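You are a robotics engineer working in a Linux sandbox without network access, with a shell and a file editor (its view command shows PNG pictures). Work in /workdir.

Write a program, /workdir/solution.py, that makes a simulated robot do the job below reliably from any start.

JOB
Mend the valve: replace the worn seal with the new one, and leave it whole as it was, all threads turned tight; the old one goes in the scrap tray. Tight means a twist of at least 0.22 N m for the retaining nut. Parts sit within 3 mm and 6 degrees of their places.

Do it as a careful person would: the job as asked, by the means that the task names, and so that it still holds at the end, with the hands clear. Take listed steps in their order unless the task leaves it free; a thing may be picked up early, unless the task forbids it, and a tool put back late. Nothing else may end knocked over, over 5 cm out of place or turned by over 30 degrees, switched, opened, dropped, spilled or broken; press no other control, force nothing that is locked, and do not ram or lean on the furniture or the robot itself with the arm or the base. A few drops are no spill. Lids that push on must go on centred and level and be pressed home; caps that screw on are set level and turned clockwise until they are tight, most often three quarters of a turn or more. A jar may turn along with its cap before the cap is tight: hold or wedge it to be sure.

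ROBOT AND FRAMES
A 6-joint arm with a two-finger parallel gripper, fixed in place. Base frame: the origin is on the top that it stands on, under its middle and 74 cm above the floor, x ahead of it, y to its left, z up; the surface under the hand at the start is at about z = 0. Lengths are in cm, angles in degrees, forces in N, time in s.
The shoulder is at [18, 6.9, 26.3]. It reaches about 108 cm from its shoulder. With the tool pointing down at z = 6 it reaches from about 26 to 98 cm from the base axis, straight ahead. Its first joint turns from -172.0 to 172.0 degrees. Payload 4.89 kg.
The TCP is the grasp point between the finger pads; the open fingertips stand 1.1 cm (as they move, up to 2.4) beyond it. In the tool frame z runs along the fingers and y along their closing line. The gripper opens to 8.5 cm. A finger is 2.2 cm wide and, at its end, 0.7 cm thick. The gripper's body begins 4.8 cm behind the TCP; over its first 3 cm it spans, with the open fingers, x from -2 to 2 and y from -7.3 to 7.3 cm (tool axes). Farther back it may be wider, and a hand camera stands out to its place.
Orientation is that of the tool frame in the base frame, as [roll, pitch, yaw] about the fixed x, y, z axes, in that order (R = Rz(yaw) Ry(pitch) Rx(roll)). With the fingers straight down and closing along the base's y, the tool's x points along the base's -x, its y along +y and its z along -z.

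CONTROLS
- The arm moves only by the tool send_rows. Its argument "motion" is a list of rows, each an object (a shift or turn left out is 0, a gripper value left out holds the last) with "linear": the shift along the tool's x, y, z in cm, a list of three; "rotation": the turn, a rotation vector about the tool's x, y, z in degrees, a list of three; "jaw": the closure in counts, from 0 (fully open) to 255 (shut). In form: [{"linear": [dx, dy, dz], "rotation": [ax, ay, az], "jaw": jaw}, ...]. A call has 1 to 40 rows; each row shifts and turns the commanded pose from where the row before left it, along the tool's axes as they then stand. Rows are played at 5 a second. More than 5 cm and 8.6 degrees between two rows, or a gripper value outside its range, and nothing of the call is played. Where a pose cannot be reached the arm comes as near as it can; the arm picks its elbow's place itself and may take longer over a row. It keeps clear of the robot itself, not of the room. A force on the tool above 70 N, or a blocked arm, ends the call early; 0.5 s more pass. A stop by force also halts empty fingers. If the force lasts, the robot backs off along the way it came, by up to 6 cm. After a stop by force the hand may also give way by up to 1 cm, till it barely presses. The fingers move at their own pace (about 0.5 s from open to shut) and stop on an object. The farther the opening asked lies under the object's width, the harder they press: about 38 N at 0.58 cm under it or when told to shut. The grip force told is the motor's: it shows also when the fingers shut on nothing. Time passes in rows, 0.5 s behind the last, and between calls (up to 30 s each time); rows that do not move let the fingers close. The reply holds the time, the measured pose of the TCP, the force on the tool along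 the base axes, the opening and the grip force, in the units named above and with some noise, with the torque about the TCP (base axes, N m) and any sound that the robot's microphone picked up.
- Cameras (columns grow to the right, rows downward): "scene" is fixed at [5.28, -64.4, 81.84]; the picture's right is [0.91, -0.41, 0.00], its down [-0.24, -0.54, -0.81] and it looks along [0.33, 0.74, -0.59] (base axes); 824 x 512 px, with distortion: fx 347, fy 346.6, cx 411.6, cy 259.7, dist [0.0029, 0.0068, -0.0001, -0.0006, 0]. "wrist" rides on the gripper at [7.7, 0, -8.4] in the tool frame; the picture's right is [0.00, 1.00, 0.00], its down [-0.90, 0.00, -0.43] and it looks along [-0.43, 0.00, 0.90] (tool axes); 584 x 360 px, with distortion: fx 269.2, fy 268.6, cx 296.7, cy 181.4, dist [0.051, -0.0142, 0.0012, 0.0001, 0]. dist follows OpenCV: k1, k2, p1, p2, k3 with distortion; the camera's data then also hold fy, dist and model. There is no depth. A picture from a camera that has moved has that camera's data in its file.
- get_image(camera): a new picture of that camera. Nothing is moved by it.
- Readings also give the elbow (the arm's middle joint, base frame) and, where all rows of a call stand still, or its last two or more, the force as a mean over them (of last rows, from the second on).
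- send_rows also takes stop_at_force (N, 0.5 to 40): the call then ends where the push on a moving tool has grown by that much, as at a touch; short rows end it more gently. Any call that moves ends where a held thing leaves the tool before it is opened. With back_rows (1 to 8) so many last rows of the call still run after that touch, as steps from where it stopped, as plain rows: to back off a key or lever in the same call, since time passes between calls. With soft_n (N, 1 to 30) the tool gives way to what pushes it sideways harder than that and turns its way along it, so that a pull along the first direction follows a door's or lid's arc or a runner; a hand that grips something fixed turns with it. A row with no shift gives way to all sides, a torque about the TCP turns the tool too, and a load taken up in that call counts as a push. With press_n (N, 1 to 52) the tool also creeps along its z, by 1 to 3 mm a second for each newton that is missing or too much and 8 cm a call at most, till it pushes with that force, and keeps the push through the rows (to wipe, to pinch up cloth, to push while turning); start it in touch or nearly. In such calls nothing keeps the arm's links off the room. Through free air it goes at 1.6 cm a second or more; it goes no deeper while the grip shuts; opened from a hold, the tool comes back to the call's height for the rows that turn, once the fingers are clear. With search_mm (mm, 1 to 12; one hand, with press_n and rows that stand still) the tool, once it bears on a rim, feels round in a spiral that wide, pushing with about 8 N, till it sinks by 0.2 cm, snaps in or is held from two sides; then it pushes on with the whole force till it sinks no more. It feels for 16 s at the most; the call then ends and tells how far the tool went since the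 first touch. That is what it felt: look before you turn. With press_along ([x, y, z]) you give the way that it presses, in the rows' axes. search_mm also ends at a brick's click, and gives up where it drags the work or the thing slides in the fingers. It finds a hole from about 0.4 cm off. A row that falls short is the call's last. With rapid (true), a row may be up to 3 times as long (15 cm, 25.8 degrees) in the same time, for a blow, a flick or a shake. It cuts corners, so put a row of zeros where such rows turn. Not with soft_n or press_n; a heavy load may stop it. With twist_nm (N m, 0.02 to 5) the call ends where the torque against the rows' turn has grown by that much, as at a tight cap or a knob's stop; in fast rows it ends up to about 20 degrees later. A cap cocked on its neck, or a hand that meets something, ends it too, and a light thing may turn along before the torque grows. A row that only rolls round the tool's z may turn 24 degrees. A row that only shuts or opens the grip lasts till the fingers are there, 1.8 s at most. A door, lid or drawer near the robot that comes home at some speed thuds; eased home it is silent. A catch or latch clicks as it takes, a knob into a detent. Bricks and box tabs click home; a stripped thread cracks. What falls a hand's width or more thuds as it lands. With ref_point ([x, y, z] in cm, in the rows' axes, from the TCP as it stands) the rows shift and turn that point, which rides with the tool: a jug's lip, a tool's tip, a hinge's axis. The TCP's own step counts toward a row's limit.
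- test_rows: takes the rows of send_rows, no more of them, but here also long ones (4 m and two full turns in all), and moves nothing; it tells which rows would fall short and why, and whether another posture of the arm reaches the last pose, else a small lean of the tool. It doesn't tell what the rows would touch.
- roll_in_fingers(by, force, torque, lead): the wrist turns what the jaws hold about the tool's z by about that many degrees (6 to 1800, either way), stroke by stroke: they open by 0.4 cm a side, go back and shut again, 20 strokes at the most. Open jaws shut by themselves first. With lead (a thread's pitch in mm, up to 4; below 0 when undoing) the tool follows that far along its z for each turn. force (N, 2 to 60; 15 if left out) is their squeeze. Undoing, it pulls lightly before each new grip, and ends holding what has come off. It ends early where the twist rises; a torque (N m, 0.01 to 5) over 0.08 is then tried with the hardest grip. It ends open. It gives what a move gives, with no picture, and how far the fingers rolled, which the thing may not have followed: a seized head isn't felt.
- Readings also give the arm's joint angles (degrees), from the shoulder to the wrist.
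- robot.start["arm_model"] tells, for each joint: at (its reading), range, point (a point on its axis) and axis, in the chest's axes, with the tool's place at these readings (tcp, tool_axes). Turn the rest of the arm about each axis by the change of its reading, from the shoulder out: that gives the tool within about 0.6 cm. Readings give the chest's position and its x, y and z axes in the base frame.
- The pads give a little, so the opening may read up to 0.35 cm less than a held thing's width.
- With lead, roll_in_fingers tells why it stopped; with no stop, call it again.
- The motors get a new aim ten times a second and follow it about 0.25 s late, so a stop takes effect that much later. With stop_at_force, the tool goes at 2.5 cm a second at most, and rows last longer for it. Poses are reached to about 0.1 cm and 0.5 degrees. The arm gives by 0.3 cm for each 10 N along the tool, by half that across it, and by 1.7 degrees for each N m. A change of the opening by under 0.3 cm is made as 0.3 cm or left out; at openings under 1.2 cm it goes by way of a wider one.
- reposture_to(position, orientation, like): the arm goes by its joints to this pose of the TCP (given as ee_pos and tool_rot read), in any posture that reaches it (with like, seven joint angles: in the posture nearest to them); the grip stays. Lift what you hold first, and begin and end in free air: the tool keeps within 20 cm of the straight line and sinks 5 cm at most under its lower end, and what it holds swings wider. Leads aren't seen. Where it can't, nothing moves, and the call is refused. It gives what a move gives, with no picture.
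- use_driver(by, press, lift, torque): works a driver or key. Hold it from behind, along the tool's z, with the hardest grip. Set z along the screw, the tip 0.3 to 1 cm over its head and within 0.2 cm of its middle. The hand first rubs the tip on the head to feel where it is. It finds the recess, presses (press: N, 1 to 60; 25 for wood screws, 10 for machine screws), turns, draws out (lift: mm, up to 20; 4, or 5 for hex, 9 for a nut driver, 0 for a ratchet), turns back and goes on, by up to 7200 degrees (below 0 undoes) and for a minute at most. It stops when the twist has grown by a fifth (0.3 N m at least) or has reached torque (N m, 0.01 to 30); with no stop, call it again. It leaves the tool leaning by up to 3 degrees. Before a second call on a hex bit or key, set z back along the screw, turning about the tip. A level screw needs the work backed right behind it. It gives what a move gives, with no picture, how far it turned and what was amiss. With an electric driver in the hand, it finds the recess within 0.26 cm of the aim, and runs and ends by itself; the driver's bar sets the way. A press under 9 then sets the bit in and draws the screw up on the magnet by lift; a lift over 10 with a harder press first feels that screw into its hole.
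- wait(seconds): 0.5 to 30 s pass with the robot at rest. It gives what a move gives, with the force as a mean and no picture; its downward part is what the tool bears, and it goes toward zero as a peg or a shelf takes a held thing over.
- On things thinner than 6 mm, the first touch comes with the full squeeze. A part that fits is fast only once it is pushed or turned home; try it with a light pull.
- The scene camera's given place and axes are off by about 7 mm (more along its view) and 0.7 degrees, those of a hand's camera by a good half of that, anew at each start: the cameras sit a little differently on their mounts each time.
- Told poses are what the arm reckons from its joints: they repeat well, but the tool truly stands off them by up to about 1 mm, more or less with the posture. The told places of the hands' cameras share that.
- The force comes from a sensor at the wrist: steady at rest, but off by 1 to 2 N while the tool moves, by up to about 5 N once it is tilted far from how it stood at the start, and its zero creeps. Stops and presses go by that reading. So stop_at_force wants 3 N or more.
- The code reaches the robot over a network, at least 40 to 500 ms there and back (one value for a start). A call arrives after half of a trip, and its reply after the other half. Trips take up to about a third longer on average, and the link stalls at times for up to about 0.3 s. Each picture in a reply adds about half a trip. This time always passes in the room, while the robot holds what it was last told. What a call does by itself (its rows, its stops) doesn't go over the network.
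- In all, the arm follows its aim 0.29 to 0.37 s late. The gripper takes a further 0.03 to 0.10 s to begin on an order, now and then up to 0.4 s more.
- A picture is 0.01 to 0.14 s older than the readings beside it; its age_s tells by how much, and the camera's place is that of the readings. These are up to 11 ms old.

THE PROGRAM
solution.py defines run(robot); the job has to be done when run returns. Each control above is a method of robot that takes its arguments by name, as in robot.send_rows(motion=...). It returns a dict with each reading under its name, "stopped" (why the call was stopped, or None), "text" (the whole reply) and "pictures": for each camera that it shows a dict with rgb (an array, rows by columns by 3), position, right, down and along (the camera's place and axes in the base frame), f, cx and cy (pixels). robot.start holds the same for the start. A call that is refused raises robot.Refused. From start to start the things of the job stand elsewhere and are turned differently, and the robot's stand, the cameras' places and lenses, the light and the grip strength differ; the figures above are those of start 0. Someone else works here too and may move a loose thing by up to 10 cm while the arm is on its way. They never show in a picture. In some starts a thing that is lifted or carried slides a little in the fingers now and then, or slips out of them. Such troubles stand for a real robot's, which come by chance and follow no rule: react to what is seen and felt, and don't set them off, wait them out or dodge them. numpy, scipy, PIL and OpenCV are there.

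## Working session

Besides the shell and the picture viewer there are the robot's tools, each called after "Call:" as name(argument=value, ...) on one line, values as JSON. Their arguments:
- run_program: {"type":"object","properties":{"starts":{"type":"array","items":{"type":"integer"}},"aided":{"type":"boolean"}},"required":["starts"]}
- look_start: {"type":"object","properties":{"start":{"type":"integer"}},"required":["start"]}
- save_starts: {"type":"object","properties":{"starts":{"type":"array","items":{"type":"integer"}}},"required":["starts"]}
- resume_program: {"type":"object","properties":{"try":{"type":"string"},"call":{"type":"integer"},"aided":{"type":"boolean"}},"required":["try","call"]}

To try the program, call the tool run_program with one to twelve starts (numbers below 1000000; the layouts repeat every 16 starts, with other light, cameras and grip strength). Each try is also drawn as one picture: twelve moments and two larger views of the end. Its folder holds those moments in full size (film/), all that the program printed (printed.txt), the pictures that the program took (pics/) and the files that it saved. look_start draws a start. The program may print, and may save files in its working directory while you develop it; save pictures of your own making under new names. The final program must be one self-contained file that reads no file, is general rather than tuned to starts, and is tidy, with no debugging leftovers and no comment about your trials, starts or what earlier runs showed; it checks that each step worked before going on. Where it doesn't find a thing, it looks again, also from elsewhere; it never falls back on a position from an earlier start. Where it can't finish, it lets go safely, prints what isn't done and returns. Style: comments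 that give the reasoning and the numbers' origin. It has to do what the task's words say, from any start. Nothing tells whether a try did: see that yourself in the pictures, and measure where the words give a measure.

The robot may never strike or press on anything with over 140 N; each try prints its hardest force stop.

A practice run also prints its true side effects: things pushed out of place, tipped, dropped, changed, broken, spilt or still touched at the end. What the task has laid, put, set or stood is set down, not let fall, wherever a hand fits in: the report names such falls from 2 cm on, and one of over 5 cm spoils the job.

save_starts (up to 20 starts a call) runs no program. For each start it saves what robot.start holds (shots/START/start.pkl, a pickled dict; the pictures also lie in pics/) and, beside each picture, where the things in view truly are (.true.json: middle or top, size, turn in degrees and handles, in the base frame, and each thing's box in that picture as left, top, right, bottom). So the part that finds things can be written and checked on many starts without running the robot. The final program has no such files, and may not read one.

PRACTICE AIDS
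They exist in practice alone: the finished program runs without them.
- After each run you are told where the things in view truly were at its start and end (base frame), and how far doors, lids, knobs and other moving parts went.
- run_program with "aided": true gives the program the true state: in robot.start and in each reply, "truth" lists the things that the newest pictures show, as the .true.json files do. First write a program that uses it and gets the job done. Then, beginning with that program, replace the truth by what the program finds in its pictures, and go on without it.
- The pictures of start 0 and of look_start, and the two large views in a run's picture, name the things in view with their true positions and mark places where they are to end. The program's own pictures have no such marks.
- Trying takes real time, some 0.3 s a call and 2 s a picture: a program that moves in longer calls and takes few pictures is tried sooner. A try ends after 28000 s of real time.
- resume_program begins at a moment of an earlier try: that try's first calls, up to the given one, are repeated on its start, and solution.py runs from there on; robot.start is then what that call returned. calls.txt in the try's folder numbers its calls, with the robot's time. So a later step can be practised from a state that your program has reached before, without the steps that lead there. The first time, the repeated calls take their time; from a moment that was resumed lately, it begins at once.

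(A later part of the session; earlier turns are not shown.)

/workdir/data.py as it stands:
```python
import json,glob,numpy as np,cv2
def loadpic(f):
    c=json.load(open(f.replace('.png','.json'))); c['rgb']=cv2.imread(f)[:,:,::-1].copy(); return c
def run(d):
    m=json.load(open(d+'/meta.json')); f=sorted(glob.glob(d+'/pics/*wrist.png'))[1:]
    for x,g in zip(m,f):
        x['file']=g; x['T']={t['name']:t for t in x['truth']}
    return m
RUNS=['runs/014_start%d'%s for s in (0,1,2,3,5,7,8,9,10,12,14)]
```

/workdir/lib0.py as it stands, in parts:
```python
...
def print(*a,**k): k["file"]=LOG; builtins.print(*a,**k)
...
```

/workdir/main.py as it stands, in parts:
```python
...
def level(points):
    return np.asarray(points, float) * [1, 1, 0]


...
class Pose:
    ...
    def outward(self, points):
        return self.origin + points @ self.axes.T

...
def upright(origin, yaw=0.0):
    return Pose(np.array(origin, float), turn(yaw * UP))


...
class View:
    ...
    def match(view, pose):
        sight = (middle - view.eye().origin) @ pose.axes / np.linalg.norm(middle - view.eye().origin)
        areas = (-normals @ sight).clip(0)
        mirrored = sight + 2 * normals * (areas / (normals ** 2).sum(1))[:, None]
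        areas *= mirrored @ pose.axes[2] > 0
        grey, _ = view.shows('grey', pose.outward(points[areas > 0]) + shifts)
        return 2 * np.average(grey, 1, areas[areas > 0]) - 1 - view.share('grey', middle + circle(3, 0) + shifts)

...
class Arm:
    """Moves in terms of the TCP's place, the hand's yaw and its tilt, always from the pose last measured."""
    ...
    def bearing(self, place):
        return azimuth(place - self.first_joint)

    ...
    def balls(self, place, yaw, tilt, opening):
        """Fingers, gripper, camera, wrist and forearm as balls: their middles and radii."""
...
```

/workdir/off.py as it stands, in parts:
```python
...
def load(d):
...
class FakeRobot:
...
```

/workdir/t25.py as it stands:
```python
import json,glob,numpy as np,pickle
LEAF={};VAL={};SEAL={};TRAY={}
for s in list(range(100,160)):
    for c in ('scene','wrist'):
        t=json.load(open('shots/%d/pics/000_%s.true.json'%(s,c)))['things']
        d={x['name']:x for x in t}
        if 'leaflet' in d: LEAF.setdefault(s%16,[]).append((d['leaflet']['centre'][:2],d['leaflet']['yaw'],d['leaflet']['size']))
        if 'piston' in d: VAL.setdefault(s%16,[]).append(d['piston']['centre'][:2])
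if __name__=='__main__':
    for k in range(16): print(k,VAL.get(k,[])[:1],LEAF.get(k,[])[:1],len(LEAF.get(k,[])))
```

```bash
cd /workdir && grep -n -A200 "INJECT 0 0.2" runs/039_start180/log.txt | grep -v "look \|look_from\|side_view" | cut -c1-210 | head -150
```

```text
178:PRINT INJECT 0 0.2
179-164 s/go 468.7 [49.86, -3.8, 23.9] F [0.4, -1.1, 0.3] Tz 0.08 w 3.14 ([0.1, 0.8, -2.2], 0)  
180-@@ true offset [0.2, 0.03]
181-165 lower_to/shift 471.8 [49.93, -3.76, 21.94] F [0.7, -1.0, 0.6] Tz 0.08 w 3.55 ([0.1, 0.8, -2.2], 0)  
182-166 lower_to/shift 475.6 [49.93, -3.9, 19.76] F [-1.0, -2.4, 15.9] Tz 0.14 w 3.55 ([0.1, 0.7, -2.2], 2)  
183-167 slide_on_seal/jaws 476.9 [49.92, -3.91, 19.76] F [-0.9, -2.6, 15.0] Tz 0.18 w 3.55 ([0.1, 0.7, -2.2], 2)  
184-168 lower_to/shift 480.9 [49.92, -3.92, 16.99] F [-1.3, -2.1, 15.9] Tz 0.14 w 3.55 ([0.1, 0.7, -2.2], 2)  
185-169 lower_to/shift 485.0 [49.93, -3.94, 9.55] F [-2.0, -1.6, 16.1] Tz 0.11 w 3.55 ([0.1, 0.7, -2.2], 2)  
186-170 slide_on_seal/shift 488.4 [49.95, -3.98, 7.89] F [0.4, -4.6, 0.7] Tz 0.08 w 3.55 ([0.1, 0.8, -2.1], 0)  stopped in row 14: the force on the tool changed b
187-171 put_on/jaws 489.9 [49.91, -3.83, 7.89] F [0.8, -1.6, 0.5] Tz 0.12 w 5.63 ([0.2, 0.6, -2.1], 0)  
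188-172 put_on/go 491.7 [49.13, -8.72, 10.88] F [0.5, -0.6, -0.2] Tz 0.08 w 5.63   
189-## yaw 95 crowd 0.0
193-## stemfit new seal 1 0.69 5.0
194-## height new seal 5.0 [5.0, 6.6]
195-===== new seal take_off
196-## yaw 95 crowd 0.0
200-## stemfit new seal 1 0.7 4.98
201-## height new seal 4.98 [5.0, 6.6]
202-183 test would fall short: row 5, 6, 7, 8, 9 (row 5: the arm would meet the robot's body; short by 6.1 cm and 0.0 degre
203-184 test would fall short: row 11, 12, 13, 14, 15 (row 11: the arm would meet the robot's body; short by 6.1 cm and 0.0
204-185 test would fall short: row 5, 6, 7, 8, 9 (row 5: the arm would meet the robot's body; short by 6.1 cm and 0.0 degre
205-186 test would fall short: row 11, 12, 13, 14, 15 (row 11: the arm would meet the robot's body; short by 6.1 cm and 0.0
206-187 test would fall short: row 5, 6, 7, 8, 9 (row 5: the arm would meet the robot's body; short by 8.1 cm and 2.0 degre
207-188 test would fall short: row 10, 11, 12, 13, 14, 15 (row 10: the arm would meet the robot's body; short by 0.6 cm and
208-189 test would fall short: row 5, 6, 7, 8, 9 (row 5: the arm would meet the robot's body; short by 8.1 cm and 2.0 degre
209-190 test would fall short: row 10, 11, 12, 13, 14, 15 (row 10: the arm would meet the robot's body; short by 0.6 cm and
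210-191 test would fall short: row 5, 6, 7, 8 (row 5: the arm would meet the robot's body; short by 1.5 cm and 0.0 degrees;
211-192 test would fall short: row 9, 10, 11, 12 (row 9: the arm would meet the robot's body; short by 1.5 cm and 0.0 degre
212-193 test would fall short: row 5, 6, 7, 8 (row 5: the arm would meet the robot's body; short by 1.5 cm and 0.0 degrees;
213-194 test would fall short: row 9, 10, 11, 12 (row 9: the arm would meet the robot's body; short by 1.5 cm and 0.0 degre
214-## yaw 75 crowd 11.0
215-197 take_from_stem/travel 505.9 [48.08, -8.72, 10.9] F [1.2, -0.5, 1.1] Tz 0.14 w 8.51   
216-198 take_from_stem/jaws 507.5 [48.07, -8.72, 10.9] F [1.1, -0.4, 0.9] Tz 0.13 w 5.63   
217-199 take_from_stem/go 510.8 [49.7, -3.95, 8.0] F [0.6, -1.0, 1.0] Tz 0.11 w 5.63   
218-## grip new seal ([-0.11, 0.0, -0.02], 'lean', 0.0, 0)
219-200 grip/jaws 513.0 [49.73, -4.0, 8.04] F [2.8, -2.5, 1.0] Tz 0.08 w 3.52   
220-201 take_from_stem/shift 521.2 [49.68, -3.95, 25.37] F [0.8, -0.2, 0.1] Tz 0.09 w 2.24 ([0.3, 0.8, -2.6], 0)  
222-## hold new seal ([0.06, 0.25, -0.02], 'lean', 0.0, 1)
223-## park [-6.0, -20.0, 0.0]
224-## yaw 95 crowd 0.0
225-204 carry/go 523.4 [49.68, -3.95, 25.36] F [0.8, -0.4, -0.1] Tz 0.1 w 2.21 ([0.3, 0.8, -2.6], 1)  
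226-206 hover/carry 529.0 [43.43, -24.25, 12.29] F [1.0, 0.1, 0.7] Tz 0.1 w 2.21 ([0.4, 0.9, -2.5], 1)  
227-## carry
229-## hold new seal ([0.15, 0.2, -0.1], 'lean', 0.0, 1)
230-208 park/set_down 532.7 [43.51, -24.23, 5.95] F [0.7, 0.2, 1.2] Tz 0.08 w 2.24 ([0.4, 0.8, -2.6], 1)  
231-209 set_down/shift 536.0 [43.49, -24.23, 3.36] F [0.3, -1.0, 2.2] Tz 0.08 w 2.21 ([0.4, 0.8, -2.6], 1)  stopped in row 13: the force on the tool changed b
232-210 set_down/jaws 537.6 [43.49, -24.21, 3.36] F [0.8, -0.2, 1.1] Tz 0.11 w 4.99 ([0.4, 0.8, -2.6], 0)  
233-211 set_down/shift 539.8 [43.48, -24.2, 11.42] F [0.9, 0.2, 0.8] Tz 0.12 w 4.99   
234-===== new seal put_on
235-212 locate/jaws 541.3 [43.48, -24.2, 11.41] F [1.1, 0.0, 0.5] Tz 0.09 w 8.51   
238-## locate new seal [43.84, -23.47, 0.0] ([-0.06, -0.07, 0.0], 'lean', 0.0, 0)
239-## yaw 85 crowd 0.0
240-218 take_standing/travel 550.3 [41.38, -26.46, 9.94] F [0.9, 0.5, 1.6] Tz 0.05 w 8.51   
242-220 take_standing/jaws 552.0 [41.38, -26.45, 9.94] F [0.8, 0.6, 1.3] Tz 0.03 w 5.6   
243-221 take_standing/go 556.0 [43.47, -24.05, 3.0] F [0.7, 0.3, 1.4] Tz 0.06 w 5.6   
244-## grip new seal ([-2.92, -4.84, 0.0], 'lean', 0.0, 0)
245-222 grip/jaws 557.6 [43.47, -24.04, 3.0] F [0.6, 0.3, 1.2] Tz 0.06 w 3.14   
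246-223 take_standing/go 559.5 [43.4, -24.1, 9.96] F [0.8, 0.5, 0.4] Tz 0.06 w 3.14 ([3.4, 5.5, -9.2], 0)  
248-PRINT new seal: the fingers are empty; trying again
249-225 clear_hand/jaws 561.7 [43.4, -24.11, 9.95] F [0.8, 0.4, 0.3] Tz 0.07 w 4.61   
250-226 clear_hand/shift 570.0 [43.31, -24.15, 28.1] F [0.8, 0.4, 0.3] Tz 0.07 w 4.61   
251-## yaw 95 crowd 0.0
255-## stemfit new seal 1 0 None
256-## yaw 125 crowd 0.0
260-## stemfit new seal 2 0 None
261-## yaw 65 crowd 2.0
265-## stemfit new seal 3 0 None
266-## height new seal None [0.0, 1.6]
267-242 locate/jaws 587.7 [43.36, -14.32, 24.12] F [0.5, -0.0, 0.9] Tz 0.05 w 8.51   
274-## fallen new seal 3 [44.0, -23.0, 0.0] 0 None
289-## newcomers [[46.0, -19.0, 0.0], [47.0, -15.0, 0.0]] [46.8, -18.6, 0.8]
296-## fallen new seal 3 [46.0, -19.0, 0.0] 0.89 ([0.03, -0.05, -0.05], 'lean', 0.0, 0)
297-## locate new seal [46.83, -18.65, -0.05] ([0.03, -0.05, -0.05], 'lean', 0.0, 0)
298-## yaw 45 crowd 0.9
299-284 take_standing/travel 664.3 [43.26, -19.94, 9.95] F [0.4, 1.6, 1.7] Tz -0.13 w 8.51   
301-286 take_standing/jaws 666.1 [43.26, -19.93, 9.95] F [0.4, 1.6, 1.7] Tz -0.12 w 5.6   
302-287 take_standing/go 670.1 [46.01, -18.9, 3.06] F [-0.2, 1.4, 1.3] Tz -0.12 w 5.6   
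303-## grip new seal ([0.03, -0.03, 0.0], 'lean', 0.0, 0)
304-288 grip/jaws 671.6 [46.0, -18.9, 3.09] F [-0.1, 1.3, 2.2] Tz -0.1 w 3.17   
305-289 take_standing/go 673.6 [46.03, -18.96, 10.07] F [0.0, 1.5, 0.1] Tz -0.13 w 3.17 ([0.9, 0.4, -2.3], 1)  
307-## hold new seal ([-0.08, -0.06, 0.01], 'lean', 1.0, 1)
308-291 test would fall short: row 5, 6, 7, 8, 9 (row 5: the arm would meet the robot's body; short by 6.3 cm and 0.0 degre
309-292 test would fall short: row 10, 11, 12, 13, 14 (row 10: the arm would meet the robot's body; short by 6.3 cm and 0.0
310-293 test would fall short: row 5, 6, 7, 8, 9 (row 5: the arm would meet the robot's body; short by 6.3 cm and 0.0 degre
311-294 test would fall short: row 10, 11, 12, 13, 14 (row 10: the arm would meet the robot's body; short by 6.3 cm and 0.0
312-295 test would fall short: row 4, 5, 6, 7, 8, 9 (row 4: the arm would meet the robot's body; short by 1.5 cm and 2.0 de
313-296 test would fall short: row 10, 11, 12, 13, 14, 15 (row 10: the arm would meet the robot's body; short by 1.0 cm and
314-297 test would fall short: row 4, 5, 6, 7, 8, 9 (row 4: the arm would meet the robot's body; short by 1.5 cm and 2.0 de
315-298 test would fall short: row 10, 11, 12, 13, 14, 15 (row 10: the arm would meet the robot's body; short by 1.0 cm and
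316-299 test would fall short: row 5, 6, 7, 8 (row 5: the arm would meet the robot's body; short by 1.9 cm and 0.0 degrees;
317-300 test would fall short: row 9, 10, 11, 12 (row 9: the arm would meet the robot's body; short by 1.9 cm and 0.0 degre
318-301 test would fall short: row 5, 6, 7, 8 (row 5: the arm would meet the robot's body; short by 1.9 cm and 0.0 degrees;
319-302 test would fall short: row 9, 10, 11, 12 (row 9: the arm would meet the robot's body; short by 1.9 cm and 0.0 degre
320-## yaw 55 crowd 11.3
321-304 carry/go 676.3 [46.03, -18.96, 12.06] F [0.1, 1.5, 0.5] Tz -0.16 w 3.17 ([0.9, 0.4, -2.3], 0)  
322-306 put_on/carry 681.5 [49.45, -3.75, 25.26] F [0.0, 0.2, 0.6] Tz 0.02 w 3.17 ([0.5, 0.8, -2.3], 0)  
323-## carry
325-## hold new seal ([-0.02, -0.09, -0.0], 'lean', 0.0, 0)
326-308 persist/put_on 683.2 [49.48, -3.93, 23.88] F [0.5, 0.2, 0.6] Tz 0.03 w 3.17 ([0.5, 0.7, -2.3], 0)  
327-PRINT INJECT 0 0.3
328-309 s/go 684.4 [49.63, -3.68, 23.85] F [0.6, 0.0, 0.6] Tz 0.04 w 3.17 ([0.6, 0.7, -2.2], 0)  
329-@@ true offset [0.28, -0.03]
330-310 lower_to/shift 687.5 [49.64, -3.69, 22.05] F [0.3, 0.2, 0.8] Tz 0.05 w 3.58 ([0.6, 0.7, -2.2], 0)  
331-311 lower_to/shift 691.0 [49.64, -3.77, 20.48] F [-0.5, 0.9, 0.8] Tz 0.05 w 3.58 ([0.5, 0.7, -2.1], 17)  stopped in row 14: the force on the tool changed b
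332-312 slide_on_seal/jaws 692.3 [49.64, -3.77, 20.48] F [0.1, 0.5, 1.2] Tz 0.08 w 3.58 ([0.5, 0.7, -2.1], 17)  
333-313 lower_to/shift 694.0 [49.6, -3.8, 20.36] F [0.2, 0.2, 0.4] Tz 0.11 w 3.58 ([0.5, 0.7, -2.1], 17)  stopped in row 5: the force on the tool changed by
334-PRINT new seal: it jams on the stem; trying again
335-314 clear_hand/shift 698.2 [49.6, -3.7, 28.05] F [0.2, 0.4, 0.2] Tz 0.0 w 2.3 ([0.6, 0.7, -2.4], 17)  
337-## hold new seal ([-0.04, -0.02, 0.06], 'lean', 18.0, 17)
338-## park [-6.0, -20.0, 0.0]
339-## yaw 85 crowd 0.0
340-317 carry/go 700.5 [49.6, -3.7, 28.05] F [0.2, 0.5, 0.2] Tz 0.01 w 2.27 ([0.6, 0.7, -2.4], 17)  
341-319 hover/carry 706.5 [43.12, -24.45, 11.75] F [0.6, 0.6, 0.9] Tz 0.02 w 2.3 ([1.0, 1.3, -2.1], 1)  
342-## carry
344-## hold new seal ([0.0, -0.1, 0.05], 'lean', 0.0, 1)
345-## park [-16.0, -20.0, 0.0]
346-## yaw 105 crowd 0.0
347-322 carry/go 708.8 [43.12, -24.43, 11.75] F [0.6, 0.7, 0.7] Tz 0.03 w 2.27 ([1.0, 1.3, -2.1], 1)  
348-324 hover/carry 710.8 [33.26, -24.67, 11.8] F [0.9, -0.8, 0.6] Tz 0.17 w 2.3 ([0.7, 1.5, -2.0], 1)  
349-## carry
351-## hold new seal ([-0.02, -0.05, 0.01], 'lean', 0.0, 1)
352-## park [14.0, -20.0, 0.0]
353-## yaw 85 crowd 0.0
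354-327 carry/go 713.3 [33.27, -24.68, 11.81] F [0.9, -0.8, 0.7] Tz 0.16 w 2.27 ([0.7, 1.5, -2.0], 1)  
355-329 hover/carry 717.4 [63.21, -24.66, 11.7] F [-0.2, -0.2, 0.3] Tz 0.01 w 2.24 ([0.7, 1.5, -2.0], 1)  
356-## carry
358-## hold new seal ([0.04, -0.06, -0.0], 'lean', 1.0, 1)
359-## park [4.0, -24.0, 0.0]
360-## yaw 95 crowd 0.0
361-332 carry/go 719.7 [63.23, -24.64, 11.79] F [0.2, -0.1, 0.7] Tz 0.04 w 2.3 ([0.8, 1.4, -2.0], 0)  
362-334 hover/carry 721.6 [53.29, -28.6, 11.79] F [0.5, 0.1, 0.6] Tz 0.07 w 2.3 ([0.7, 1.5, -2.0], 1)  
363-## carry
365-## hold new seal ([-0.01, -0.07, -0.0], 'lean', 0.0, 1)
366-## park [20.0, 14.0, 0.0]
367-## yaw 75 crowd 2.6
368-337 carry/go 723.9 [53.28, -28.61, 11.79] F [0.8, 0.0, 0.6] Tz 0.11 w 2.27 ([0.7, 1.5, -2.0], 1)  
369-339 hover/carry 728.4 [69.91, 9.27, 11.78] F [0.1, -2.0, 0.2] Tz 0.07 w 2.27 ([0.1, 1.6, -2.0], 1)  
370-## carry
372-## hold new seal ([0.07, -0.04, -0.01], 'lean', 0.0, 1)
373-## park [30.0, 18.0, 0.0]
374-341 test would fall short: row 4, 5, 6, 7, 8, 9 (row 4: the arm is stretched; short by 1.3 cm and 5.0 degrees; no clear
375-342 test would fall short: row 7, 8, 9, 10, 11, 12 (row 7: joint 3 at its end (1 is at the shoulder); short by 5.9 cm a
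376-343 test would fall short: row 9, 10, 11, 12, 13 (row 9: joint 3 at its end (1 is at the shoulder); short by 2.8 cm and
377-344 test would fall short: row 13, 14, 15, 16, 17, 18 (row 13: joint 3 at its end (1 is at the shoulder); short by 4.7 
378-## yaw -35 crowd 16.0
```

```bash
cd /workdir && sed -n 378,420p runs/039_start180/log.txt | grep -v "look \|look_from\|side_view\|test " | cut -c1-210; grep -n -B12 -A12 "sticks" runs/039_start182/log.txt | grep -v "test " | cut -c1-210;  grep -n -B12 -A22 "has slid" runs/039_start182/log.txt | grep -v "test " | cut -c1-210
```

```text
## yaw -35 crowd 16.0
346 carry/go 731.0 [69.92, 9.24, 11.78] F [0.2, -2.1, 0.3] Tz 0.07 w 2.3 ([0.1, 1.7, -2.0], 1)  
348 carry/travel 740.0 [78.55, 15.39, 15.8] F [-1.1, 2.3, 1.3] Tz -0.22 w 2.21 ([1.5, -0.6, -2.0], 1)  stopped in row 29: the arm was blocked; the comman
PRINT new seal: the hand met something; trying again
349 clear_hand/shift 745.9 [78.56, 15.42, 28.0] F [-1.2, 2.3, 0.6] Tz -0.25 w 2.3 ([1.5, -0.6, -2.0], 1)  
## hold new seal ([-0.1, -0.03, 0.0], 'lean', 0.0, 1)
## park [24.0, 4.0, 0.0]
## yaw 55 crowd 13.8
352 carry/go 747.9 [78.56, 15.42, 27.99] F [-1.2, 2.3, 0.3] Tz -0.23 w 2.27 ([1.5, -0.6, -2.0], 1)  
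354 hover/carry 753.9 [73.14, -0.49, 11.78] F [0.4, 0.0, 0.9] Tz 0.06 w 2.27 ([0.9, 1.4, -2.1], 1)  
## carry
## hold new seal ([0.05, -0.08, 0.09], 'lean', 0.0, 1)
## park [34.0, 2.0, 0.0]
## yaw 95 crowd 2.6
365 carry/go 756.8 [73.14, -0.49, 11.79] F [0.5, -0.1, 1.1] Tz 0.08 w 2.27 ([0.9, 1.4, -2.0], 1)  
367 hover/carry 759.1 [84.05, -2.7, 11.76] F [-0.4, -2.2, -0.5] Tz -0.05 w 2.27 ([-0.1, 1.6, -2.1], 1)  
## carry
## hold new seal ([0.06, -0.01, 0.07], 'lean', 0.0, 1)
## park [28.0, -24.0, 0.0]
## yaw 95 crowd 0.0
374 carry/go 761.5 [84.05, -2.72, 11.76] F [-0.3, -1.9, -0.8] Tz -0.03 w 2.27 ([-0.1, 1.6, -2.1], 1)  
376 hover/carry 764.6 [77.61, -28.74, 11.91] F [0.2, -0.7, 0.2] Tz 0.09 w 2.27 ([0.4, 1.5, -2.0], 1)  
## carry
## hold new seal ([0.07, -0.03, 0.01], 'lean', 0.0, 1)
## park [18.0, -26.0, 0.0]
## yaw 95 crowd 0.0
379 carry/go 766.9 [77.62, -28.72, 11.91] F [0.3, -0.6, 0.2] Tz 0.08 w 2.3 ([0.4, 1.6, -2.0], 1)  
601-## height new seal 5.0 [5.0, 6.7]
606-## yaw 35 crowd 13.0
607-543 take_from_stem/travel 1186.4 [24.81, 34.49, 11.0] F [-0.7, 0.4, 0.0] Tz -0.07 w 8.46   
608-544 take_from_stem/jaws 1188.3 [24.81, 34.49, 11.0] F [-0.6, 0.6, -0.1] Tz -0.07 w 5.62   
609-545 take_from_stem/go 1191.7 [23.68, 39.26, 7.98] F [-0.9, 0.7, -0.1] Tz -0.09 w 5.62   
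610-## grip new seal ([0.03, -0.05, -0.0], 'lean', 0.0, 1)
611-546 grip/jaws 1193.4 [23.72, 39.31, 7.98] F [-0.0, -0.2, -0.1] Tz -0.09 w 3.47   
612-547 take_from_stem/shift 1196.9 [23.72, 39.36, 12.91] F [-0.3, 1.7, -4.2] Tz 0.45 w 2.18 ([-0.2, 0.8, -3.3], 1)  stopped in row 14: the force on the tool changed b
613:PRINT new seal: it sticks on the stem; trying again
614-548 clear_hand/jaws 1199.0 [23.71, 39.36, 12.9] F [-0.9, 0.6, -0.6] Tz -0.09 w 3.67   
615-549 clear_hand/shift 1206.4 [23.66, 39.31, 28.14] F [-1.0, 0.6, -0.6] Tz -0.06 w 3.67   
616-## yaw 45 crowd 0.0
617-552 side_view/travel 1209.7 [31.6, 29.98, 24.02] F [-0.6, 0.4, 0.0] Tz -0.06 w 3.67   
618-553 side_view/jaws 1211.5 [31.6, 29.99, 24.03] F [-0.4, 0.8, 0.1] Tz -0.02 w 8.42   
619-554 look ['side_view', 'look']
620-## stemfit new seal 1 0.55 8.74
621-## height new seal 8.74 [8.7, 10.5]
622-## yaw 75 crowd 5.7
623-557 take_from_stem/travel 1216.0 [28.26, 36.58, 14.77] F [0.1, 0.9, 0.2] Tz 0.04 w 8.42   
624-558 take_from_stem/jaws 1217.6 [28.25, 36.58, 14.78] F [-0.3, 0.8, 0.2] Tz -0.02 w 5.66   
625-559 take_from_stem/go 1221.1 [24.18, 39.66, 11.76] F [-0.1, 0.8, -0.2] Tz 0.03 w 5.66   
154-143 take_standing/go 461.3 [30.34, 51.84, 2.96] F [-0.4, 0.1, 0.0] Tz -0.05 w 5.62   
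155-## grip new seal ([0.13, -0.04, 0.0], 'lean', 0.0, 0)
156-144 grip/jaws 462.9 [30.36, 51.84, 2.98] F [-0.2, 0.1, 0.8] Tz -0.06 w 3.16   
157-145 take_standing/go 465.0 [30.26, 51.87, 9.94] F [-0.4, -0.1, -0.6] Tz -0.05 w 3.16 ([-1.0, 0.3, -2.2], 0)  
158-146 look ['take_standing', 'look']
159-## hold new seal ([0.13, -0.05, 0.08], 'lean', 0.0, 0)
160-## yaw 75 crowd 13.7
161-148 carry/go 467.1 [30.25, 51.86, 11.97] F [-0.5, -0.2, -0.5] Tz -0.08 w 3.16 ([-1.1, 0.3, -2.3], 0)  
162-150 put_on/carry 471.3 [24.37, 39.59, 25.22] F [-0.9, 0.8, -0.5] Tz -0.01 w 3.12 ([-0.9, 0.6, -2.5], 0)  
163-## carry
164-151 look ['put_on', 'look']
165-## hold new seal ([-0.47, 0.4, 0.03], 'lean', 6.0, 0)
166:PRINT new seal: it has slid in the fingers; trying again
167-152 clear_hand/shift 474.3 [24.34, 39.6, 27.98] F [-0.4, 0.2, -0.7] Tz -0.05 w 3.12 ([-0.8, 0.6, -2.6], 0)  
168-153 look ['clear_hand', 'look']
169-## hold new seal ([-0.51, 0.4, 0.09], 'lean', 6.0, 0)
170-## park [12.0, 20.0, 0.0]
171-## yaw 35 crowd 1.1
172-155 carry/go 476.9 [24.34, 39.59, 27.97] F [-0.2, 0.2, -0.9] Tz -0.04 w 3.12 ([-0.8, 0.6, -2.6], 1)  
173-157 hover/carry 482.1 [35.85, 58.33, 12.18] F [-1.4, -0.5, -0.9] Tz -0.16 w 3.12 ([-0.2, 1.3, -2.4], 6)  
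174-## carry
175-158 look ['hover', 'look']
176-## hold new seal ([-0.11, 0.65, 0.1], 'lean', 0.0, 6)
177-159 park/set_down 486.3 [35.87, 58.17, 5.46] F [-0.8, 0.0, -0.1] Tz -0.07 w 3.16 ([-0.3, 1.2, -2.8], 2)  
178-160 set_down/shift 489.0 [35.93, 58.22, 3.84] F [-1.3, -0.5, 0.2] Tz -0.13 w 3.12 ([-0.3, 1.2, -3.0], 0)  stopped in row 10: the force on the tool changed b
179-161 set_down/jaws 490.7 [35.93, 58.23, 3.76] F [-1.2, -0.4, -0.2] Tz -0.12 w 4.99 ([-0.3, 1.2, -3.0], 0)  
180-162 set_down/shift 493.0 [35.94, 58.23, 11.8] F [-1.1, -0.0, -0.8] Tz -0.12 w 4.99   
181-163 locate/jaws 494.6 [35.94, 58.23, 11.8] F [-1.0, 0.2, -0.8] Tz -0.12 w 8.5   
182-165 look_at/look_from 498.8 [38.8, 55.1, 30.05] F [-0.5, -0.2, 0.1] Tz -0.01 w 8.5   
183-166 look ['look_from', 'look']
184-## locate new seal [35.71, 59.38, 0.0] ([0.11, -0.02, 0.0], 'lean', 0.0, 0)
185-## yaw 135 crowd 0.3
186-169 take_standing/travel 505.5 [39.32, 60.63, 9.92] F [-0.5, 0.0, 0.2] Tz -0.04 w 8.5   
187-170 look ['take_standing', 'look']
188-171 take_standing/jaws 507.6 [39.31, 60.63, 9.94] F [-0.3, 0.0, 0.4] Tz -0.03 w 5.62   
```

```bash
cd /workdir && cat > t39.py <<'E'
import glob,re,collections
R=collections.defaultdict(list)
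for d in sorted(glob.glob('runs/03[0-9]_*')):
    try: L=[l for l in open(d+'/log.txt').read().split('\n') if ' test ' not in l]
    except: continue
    for i,l in enumerate(L):
        m=re.match(r'## yaw (-?\d+) crowd ([\d.]+)',l)
        if m:
            kind='park' if L[i-1].startswith('## park') else L[i+1].split()[1].split('/')[0]
            if kind=='carry': kind=L[i+2].split()[1]
            R[kind].append((float(m.group(2)),int(m.group(1)),d[5:]))
for k,v in R.items():
    v.sort(reverse=True); print(k,len(v),'median',v[len(v)//2][0],'90%',v[len(v)//10][0],v[:8])
E
python3 t39.py; grep -l "was blocked" runs/03*/log.txt
```

```text
side_view 460 median 0.0 90% 23.3 [(31.0, 85, '034_start77'), (30.7, 135, '034_start78'), (27.7, 25, '033_start79'), (27.3, 25, '033_start79'), (27.3, 25, '033_start79'), (27.3, 25, '033_start79'), (27.3, 25, '033_start79'), (27.3, 25, '033_start79')]
take_from_stem 312 median 9.0 90% 18.3 [(25.0, -45, '033_start134'), (24.3, -45, '034_start102'), (23.7, -65, '034_start118'), (22.3, -65, '033_start118'), (22.0, -35, '033_start134'), (21.7, -25, '034_start71'), (20.7, -15, '034_start66'), (20.0, -5, '034_start88')]
park 292 median 0.0 90% 8.3 [(17.3, 45, '033_start134'), (17.0, 55, '034_start118'), (16.7, 55, '033_start118'), (16.0, -35, '039_start180'), (15.7, 5, '034_start102'), (15.3, 5, '034_start69'), (15.3, -5, '033_start102'), (15.3, -35, '034_start118')]
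carry 21 median 20.0 90% 24.1 [(25.1, 65, '034_start68'), (24.7, -75, '033_start118'), (24.1, -75, '033_start134'), (23.7, 25, '033_start76'), (23.4, -65, '034_start102'), (23.2, 35, '034_start64'), (22.4, -75, '033_start102'), (21.3, -15, '034_start66')]
take_standing 276 median 1.0 90% 10.7 [(21.4, -35, '037_start54'), (21.2, -55, '037_start54'), (21.1, -35, '037_start54'), (21.0, -35, '037_start54'), (21.0, -45, '037_start54'), (20.7, -35, '037_start54'), (20.7, -45, '037_start54'), (18.7, -5, '033_start118')]
put_on 102 median 17.7 90% 21.3 [(30.3, 135, '034_start118'), (29.7, 75, '033_start102'), (25.0, 75, '034_start102'), (25.0, -45, '033_start134'), (24.7, 75, '033_start102'), (24.3, -45, '034_start102'), (24.0, 125, '033_start134'), (23.3, 55, '034_start69')]
hover 1 median 22.2 90% 22.2 [(22.2, 25, '033_start78')]
worn 1 median 23.0 90% 23.0 [(23.0, 75, '034_start71')]
hover/carry 38 median 16.1 90% 18.0 [(18.9, 35, '038_start176'), (18.6, 45, '036_start85'), (18.4, 85, '038_start174'), (18.0, 75, '037_start163'), (18.0, 35, '037_start160'), (17.9, 105, '039_start181'), (17.8, 95, '036_start75'), (17.6, 75, '039_start182')]
put_on/carry 157 median 4.7 90% 13.0 [(15.7, 55, '036_start70'), (14.0, 95, '036_start67'), (14.0, 95, '036_start54'), (13.7, 105, '039_start182'), (13.7, 105, '038_start176'), (13.7, 95, '037_start54'), (13.7, 75, '039_start182'), (13.7, 75, '039_start182')]
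retaining 1 median 1.3 90% 1.3 [(1.3, -15, '036_start79')]
flush 1 median 0.7 90% 0.7 [(0.7, -25, '037_start54')]
runs/039_start180/log.txt
```

```bash
cd /workdir && ls runs/039_start180/film; python3 - <<'E'
import json
m=json.load(open('/workdir/runs/039_start180/meta.json'))
for x in m:
    t=[t for t in x['truth'] if t['name']=='leaflet']
    if t: print(t); break
import main as M, numpy as np
from off import *
a=M.Arm(FakeRobot())
p=np.array([78.55,15.39,15.8])
print(a.balls(p,a.bearing(p)-35,62,2.3)[0].round(1))
E
grep -n "348 carry" -B3 runs/039_start180/log.txt | cut -c1-200; grep "^ *348\b" runs/039_start180/calls.txt | cut -c1-400
```

```text
00_0s.png
01_25s.png
02_42s.png
03_59s.png
04_80s.png
05_282s.png
06_340s.png
07_431s.png
08_508s.png
09_604s.png
10_749s.png
11_851s.png
[{'name': 'leaflet', 'centre': [60.8, 27.2, 13.3], 'size': [42.0, 19.3, 26.5], 'yaw': 8.0, 'tilt': 0, 'foot_top_z': [0.0, 26.5]}]
[[80.4 16.3 15.1]
 [78.1 17.6 16.5]
 [76.5 19.5 17.7]
 [75.2 21.7 18.8]
 [79.2 13.4 15.1]
 [76.6 14.2 16.5]
 [74.1 14.1 17.7]
 [71.7 13.4 18.8]
 [72.  18.2 19.6]
 [68.  19.9 21.9]
 [63.9 21.6 24.3]
 [58.9 23.7 27.2]
 [67.1 20.2 13.1]
 [67.5 20.1 16.5]
 [72.2 18.1 24. ]
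 [53.6 22.7 18.7]
 [56.  10.3 18.7]
 [52.8  9.6 24.9]
 [49.6  8.8 31.1]
 [46.4  8.1 37.3]]
377-344 test would fall short: row 13, 14, 15, 16, 17, 18 (row 13: joint 3 at its end (1 is at the shoulder); short by 4.7 
378-## yaw -35 crowd 16.0
379-346 carry/go 731.0 [69.92, 9.24, 11.78] F [0.2, -2.1, 0.3] Tz 0.07 w 2.3 ([0.1, 1.7, -2.0], 1)  
380:348 carry/travel 740.0 [78.55, 15.39, 15.8] F [-1.1, 2.3, 1.3] Tz -0.22 w 2.21 ([1.5, -0.6, -2.0], 1)  stopped in row 29: the arm was blocked; the comman
348 740.0 s send_rows
```

View /workdir/runs/039_start180/film.png

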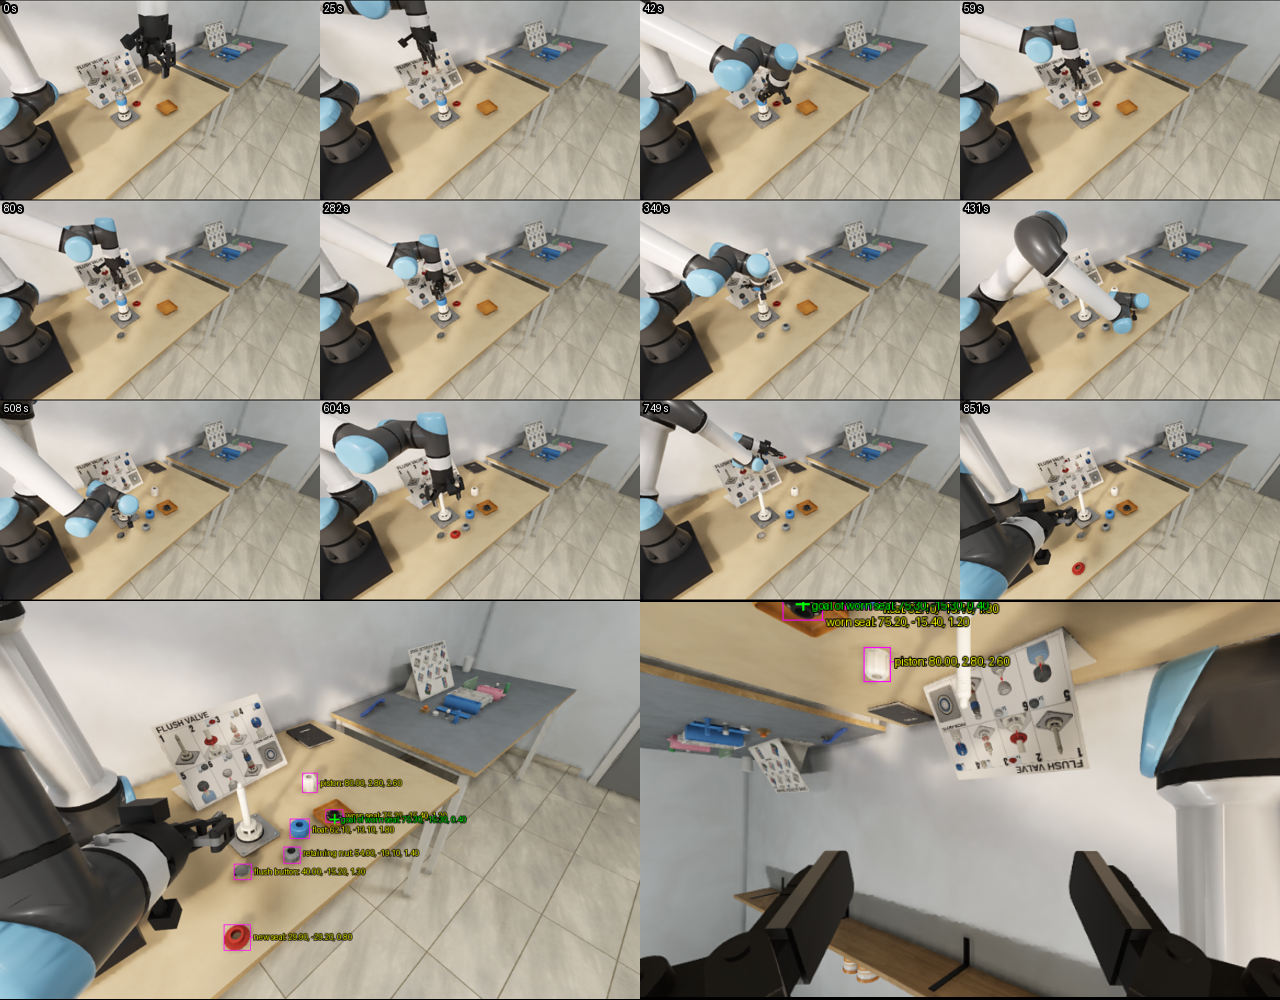

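```bash
cd /workdir && cat t26.py | head -30; cat > t40.py <<'E'
import json,glob,numpy as np,main as M
from off import FakeRobot
from scipy.spatial.transform import Rotation
R=[]
for d in sorted(glob.glob('runs/0[23][0-9]_*')):
    try: m=json.load(open(d+'/meta.json'))
    except: continue
    t=[t for x in m for t in x['truth'] if t['name']=='leaflet']
    if not t: continue
    t=t[0]; P=M.upright(M.level(np.array(t['centre'])),t['yaw'])
    u,v=np.meshgrid(np.linspace(-21,21,43),np.linspace(0,1,30))
    pts=P.outward(np.stack([u.ravel(),-9.65+12.5*v.ravel(),26.5*v.ravel()],-1))
    a=M.Arm(FakeRobot())
    for x in m:
        if 'ee' not in x or x['valve'] is None: continue
        a.reply=dict(ee_pos=x['ee'],tool_rot=x['rot'],grip_width=x['w'])
        c,r=a.balls(a.at,a.yaw,a.tilt,x['w'])
        drop={'hover':9,'take_standing':7,'put_on':22.2-M.__dict__[{'new seal':'NEW_SEAL','piston':'PISTON','float':'FLOAT','retaining nut':'NUT','flush button':'BUTTON','worn seal':'WORN_SEAL',None:'NUT'}[x['part']]].seat}
        drop['take_from_stem']=drop['put_on']
        c=c-drop.get(x['who'][0],0)*M.UP
        g=np.linalg.norm(c[:,None]-pts,axis=-1).min(1)-r
        R.append((round(float(g.min()),1),int(g.argmin()),d[5:],x['who'][0],x['part'],round(a.yaw-a.bearing(a.at)),round(a.tilt)))
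R.sort(key=lambda r:r[0]); print(len(R))
for r in R[:25]: print(r)
E
python3 t40.py
```

```text
from off import *
from t25 import LEAF
import re,sys
from multiprocessing import Pool
from scipy.spatial.transform import Rotation
def leafgap(mid,rad,L):
    if not L: return 99
    c,yaw,size=L[0]
    p=M.upright([c[0],c[1],0],yaw).inward(mid)
    poly=np.array([(-9.65,0),(0,26.5),(4,26.5),(9.65,0)],np.float32)
    d2=np.array([-cv2.pointPolygonTest(poly,(float(y),float(z)),True) for y,z in p[:,1:]])
    d=np.stack([abs(p[:,0])-size[0]/2,d2],1)
    return float((np.linalg.norm(d.clip(0),axis=1)+d.max(1).clip(None,0)-rad).min())
LEAF[14]=[([66.2,16.2],8,[42,19.3,26.5])]
def span(arm,place,yaw,tilt):
    end=arm.balls(place,yaw,tilt,5)[0][-4]
    return np.linalg.norm(arm.first_joint+26.3*M.UP-end)
def f(d):
    s=int(d.split('start')[1]); L=LEAF.get(s%16)
    try: j,m,views=job(d)
    except Exception as e: return d+' skip '+repr(e)
    arm,t=j.arm,j.table; arm.obstacle=t.valve
    T=m[-1]['T']; T0=m[7]['T']
    if 'new seal' in T0: t.loose[M.NEW_SEAL]=M.upright(M.level(T0['new seal']['centre']))
    if 'tray' in T: t.tray=M.upright(M.level(T['tray']['centre']),T['tray']['yaw'])
    def put(place,yaw,tilt,w=5):
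        arm.reply=dict(ee_pos=list(place),tool_rot=Rotation.from_matrix(M.tool_axes(yaw,tilt)).as_euler('xyz',degrees=True).tolist(),grip_width=w)
    rec=[]
    def follow(way,step=3,**k):
        st=list(arm.stations(way,1,4))
6611
(-4.8, 11, '026_start49', 'take_fallen', 'piston', 91, -45)
(-4.5, 15, '039_start180', 'hover', 'new seal', -36, 64)
(-1.2, 3, '023_start47', 'take_from_table', 'flush button', -5, 0)
(-0.5, 7, '039_start180', 'hover', 'new seal', 59, 64)
(0.0, 0, '026_start50', 'look_from', 'retaining nut', -110, 0)
(0.1, 0, '026_start50', 'look_from', 'float', 110, 0)
(0.1, 4, '026_start50', 'look_from', 'float', 0, 0)
(0.1, 0, '026_start50', 'look_from', 'float', -110, 0)
(0.1, 4, '026_start50', 'look_from', 'worn seal', 0, 0)
(0.2, 4, '026_start50', 'look_from', 'float', 0, 0)
(0.2, 0, '026_start50', 'look_from', 'worn seal', -110, 0)
(0.3, 0, '026_start50', 'look_from', 'float', -110, 0)
(0.3, 0, '026_start50', 'look_from', 'float', -109, 0)
(0.3, 0, '026_start50', 'look_from', 'float', -110, 0)
(0.3, 0, '026_start50', 'look_from', 'float', -110, 0)
(0.3, 0, '026_start50', 'look_from', 'float', 0, 0)
(0.3, 0, '026_start50', 'look_from', 'worn seal', -110, 0)
(0.3, 0, '026_start50', 'look_from', 'worn seal', 0, 0)
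(0.3, 0, '026_start50', 'look_from', 'worn seal', 0, 0)
(0.4, 0, '026_start50', 'look_from', 'worn seal', -110, 0)
(0.4, 15, '028_start46', 'take_standing', 'new seal', -16, 45)
(0.5, 0, '026_start50', 'look_from', 'worn seal', -110, 0)
(0.5, 15, '033_start78', 'take_standing', 'new seal', -16, 45)
(0.6, 0, '026_start50', 'look_from', 'float', 0, 0)
(0.6, 15, '034_start78', 'take_standing', 'new seal', -16, 45)
```

```bash
cd /workdir && sed -i 's/^for r in R\[:25\]: print(r)/for r in [r for r in R if r[2]>"030" and r[3]!="look_from"][:22]+[r for r in R if r[2]>"030" and r[3]=="look_from"][:6]: print(r)/' t40.py && python3 t40.py; grep -n -B14 -A8 "grip new seal" runs/034_start78/log.txt | cut -c1-170 | head -60
```

```text
6611
(-4.5, 15, '039_start180', 'hover', 'new seal', -36, 64)
(-0.5, 7, '039_start180', 'hover', 'new seal', 59, 64)
(0.5, 15, '033_start78', 'take_standing', 'new seal', -16, 45)
(0.6, 15, '034_start78', 'take_standing', 'new seal', -16, 45)
(0.6, 15, '038_start174', 'take_standing', 'new seal', -16, 45)
(1.4, 15, '033_start78', 'take_standing', 'new seal', -15, 45)
(1.4, 15, '033_start90', 'hover', 'worn seal', -76, 45)
(1.5, 15, '038_start174', 'take_standing', 'new seal', -15, 45)
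(1.6, 15, '034_start78', 'take_standing', 'new seal', -15, 45)
(1.9, 15, '039_start180', 'clear_hand', 'new seal', -35, 64)
(2.5, 2, '036_start76', 'take_standing', 'new seal', -16, 45)
(2.5, 2, '037_start76', 'take_standing', 'new seal', -16, 45)
(2.6, 2, '033_start76', 'take_standing', 'new seal', -16, 45)
(2.6, 2, '038_start172', 'take_standing', 'new seal', -15, 45)
(3.1, 2, '034_start69', 'take_standing', 'retaining nut', -5, 0)
(3.3, 9, '039_start180', 'hover', 'new seal', 48, 64)
(3.4, 0, '034_start69', 'hover', 'retaining nut', 55, 0)
(3.6, 12, '034_start78', 'take_from_stem', 'worn seal', -36, 45)
(3.6, 0, '036_start85', 'hover', 'float', 85, 45)
(3.7, 12, '033_start78', 'take_from_stem', 'worn seal', -36, 45)
(3.7, 3, '036_start76', 'take_standing', 'new seal', -15, 45)
(3.7, 3, '037_start76', 'take_standing', 'new seal', -15, 45)
(2.5, 4, '034_start71', 'look_from', 'worn seal', -110, 0)
(2.5, 4, '034_start71', 'look_from', 'worn seal', -110, 0)
(2.5, 0, '036_start54', 'look_from', 'flush button', -110, 0)
(2.6, 4, '033_start77', 'look_from', 'piston', 0, 0)
(2.7, 0, '036_start54', 'look_from', 'flush button', -110, 0)
(2.9, 4, '036_start54', 'look_from', 'flush button', -110, 0)
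122-110 set_down/jaws 421.8 [75.48, -16.31, 3.69] F [0.6, 0.9, -1.0] Tz 0.05 w 4.99 ([-0.7, -0.8, -2.5], 0)  
123-111 set_down/shift 424.1 [75.48, -16.23, 11.66] F [0.4, 1.0, -0.8] Tz 0.04 w 4.99   
124-113 look_at/look_from 432.1 [70.78, -21.31, 30.03] F [0.2, 0.6, -0.3] Tz 0.01 w 4.99   
125-114 look ['look_from', 'look']
126-===== new seal put_on
127-115 locate/jaws 434.9 [70.78, -21.31, 30.03] F [0.3, 0.7, -0.3] Tz 0.01 w 8.47   
128-117 look_at/look_from 437.6 [68.03, -9.76, 29.93] F [-0.1, 0.8, 0.1] Tz 0.01 w 8.47   
129-118 look ['look_from', 'look']
130-## locate new seal [71.44, -4.79, 0.0] ([0.04, 0.01, 0.0], 'lean', 0.0, 0)
131-## yaw -15 crowd 7.6
132-121 take_standing/travel 443.8 [67.79, -3.45, 9.91] F [0.3, 0.5, 1.4] Tz -0.03 w 8.47   
133-122 look ['take_standing', 'look']
134-123 take_standing/jaws 446.2 [67.79, -3.45, 9.93] F [0.3, 0.5, 1.4] Tz -0.03 w 5.59   
135-124 take_standing/go 450.3 [70.66, -4.54, 3.01] F [0.3, 0.7, 1.1] Tz -0.05 w 5.59   
136:## grip new seal ([0.08, 0.05, 0.0], 'lean', 0.0, 0)
137-125 grip/jaws 452.0 [70.64, -4.52, 3.04] F [0.0, 0.6, 2.0] Tz -0.03 w 3.17   
138-126 take_standing/go 454.2 [70.61, -4.55, 9.96] F [-0.2, 0.0, 0.9] Tz 0.04 w 3.17 ([0.8, -0.4, -2.3], 0)  
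139-127 look ['take_standing', 'look']
140-## hold new seal ([0.0, 0.08, 0.05], 'lean', 0.0, 0)
141-## yaw -35 crowd 19.3
142-130 put_on/travel 459.2 [54.46, -7.47, 25.13] F [0.5, 0.0, 0.4] Tz 0.01 w 3.17 ([0.6, -0.6, -2.2], 0)  
143-131 look ['put_on', 'look']
144-## hold new seal ([-0.04, 0.04, 0.02], 'lean', 0.0, 0)
```

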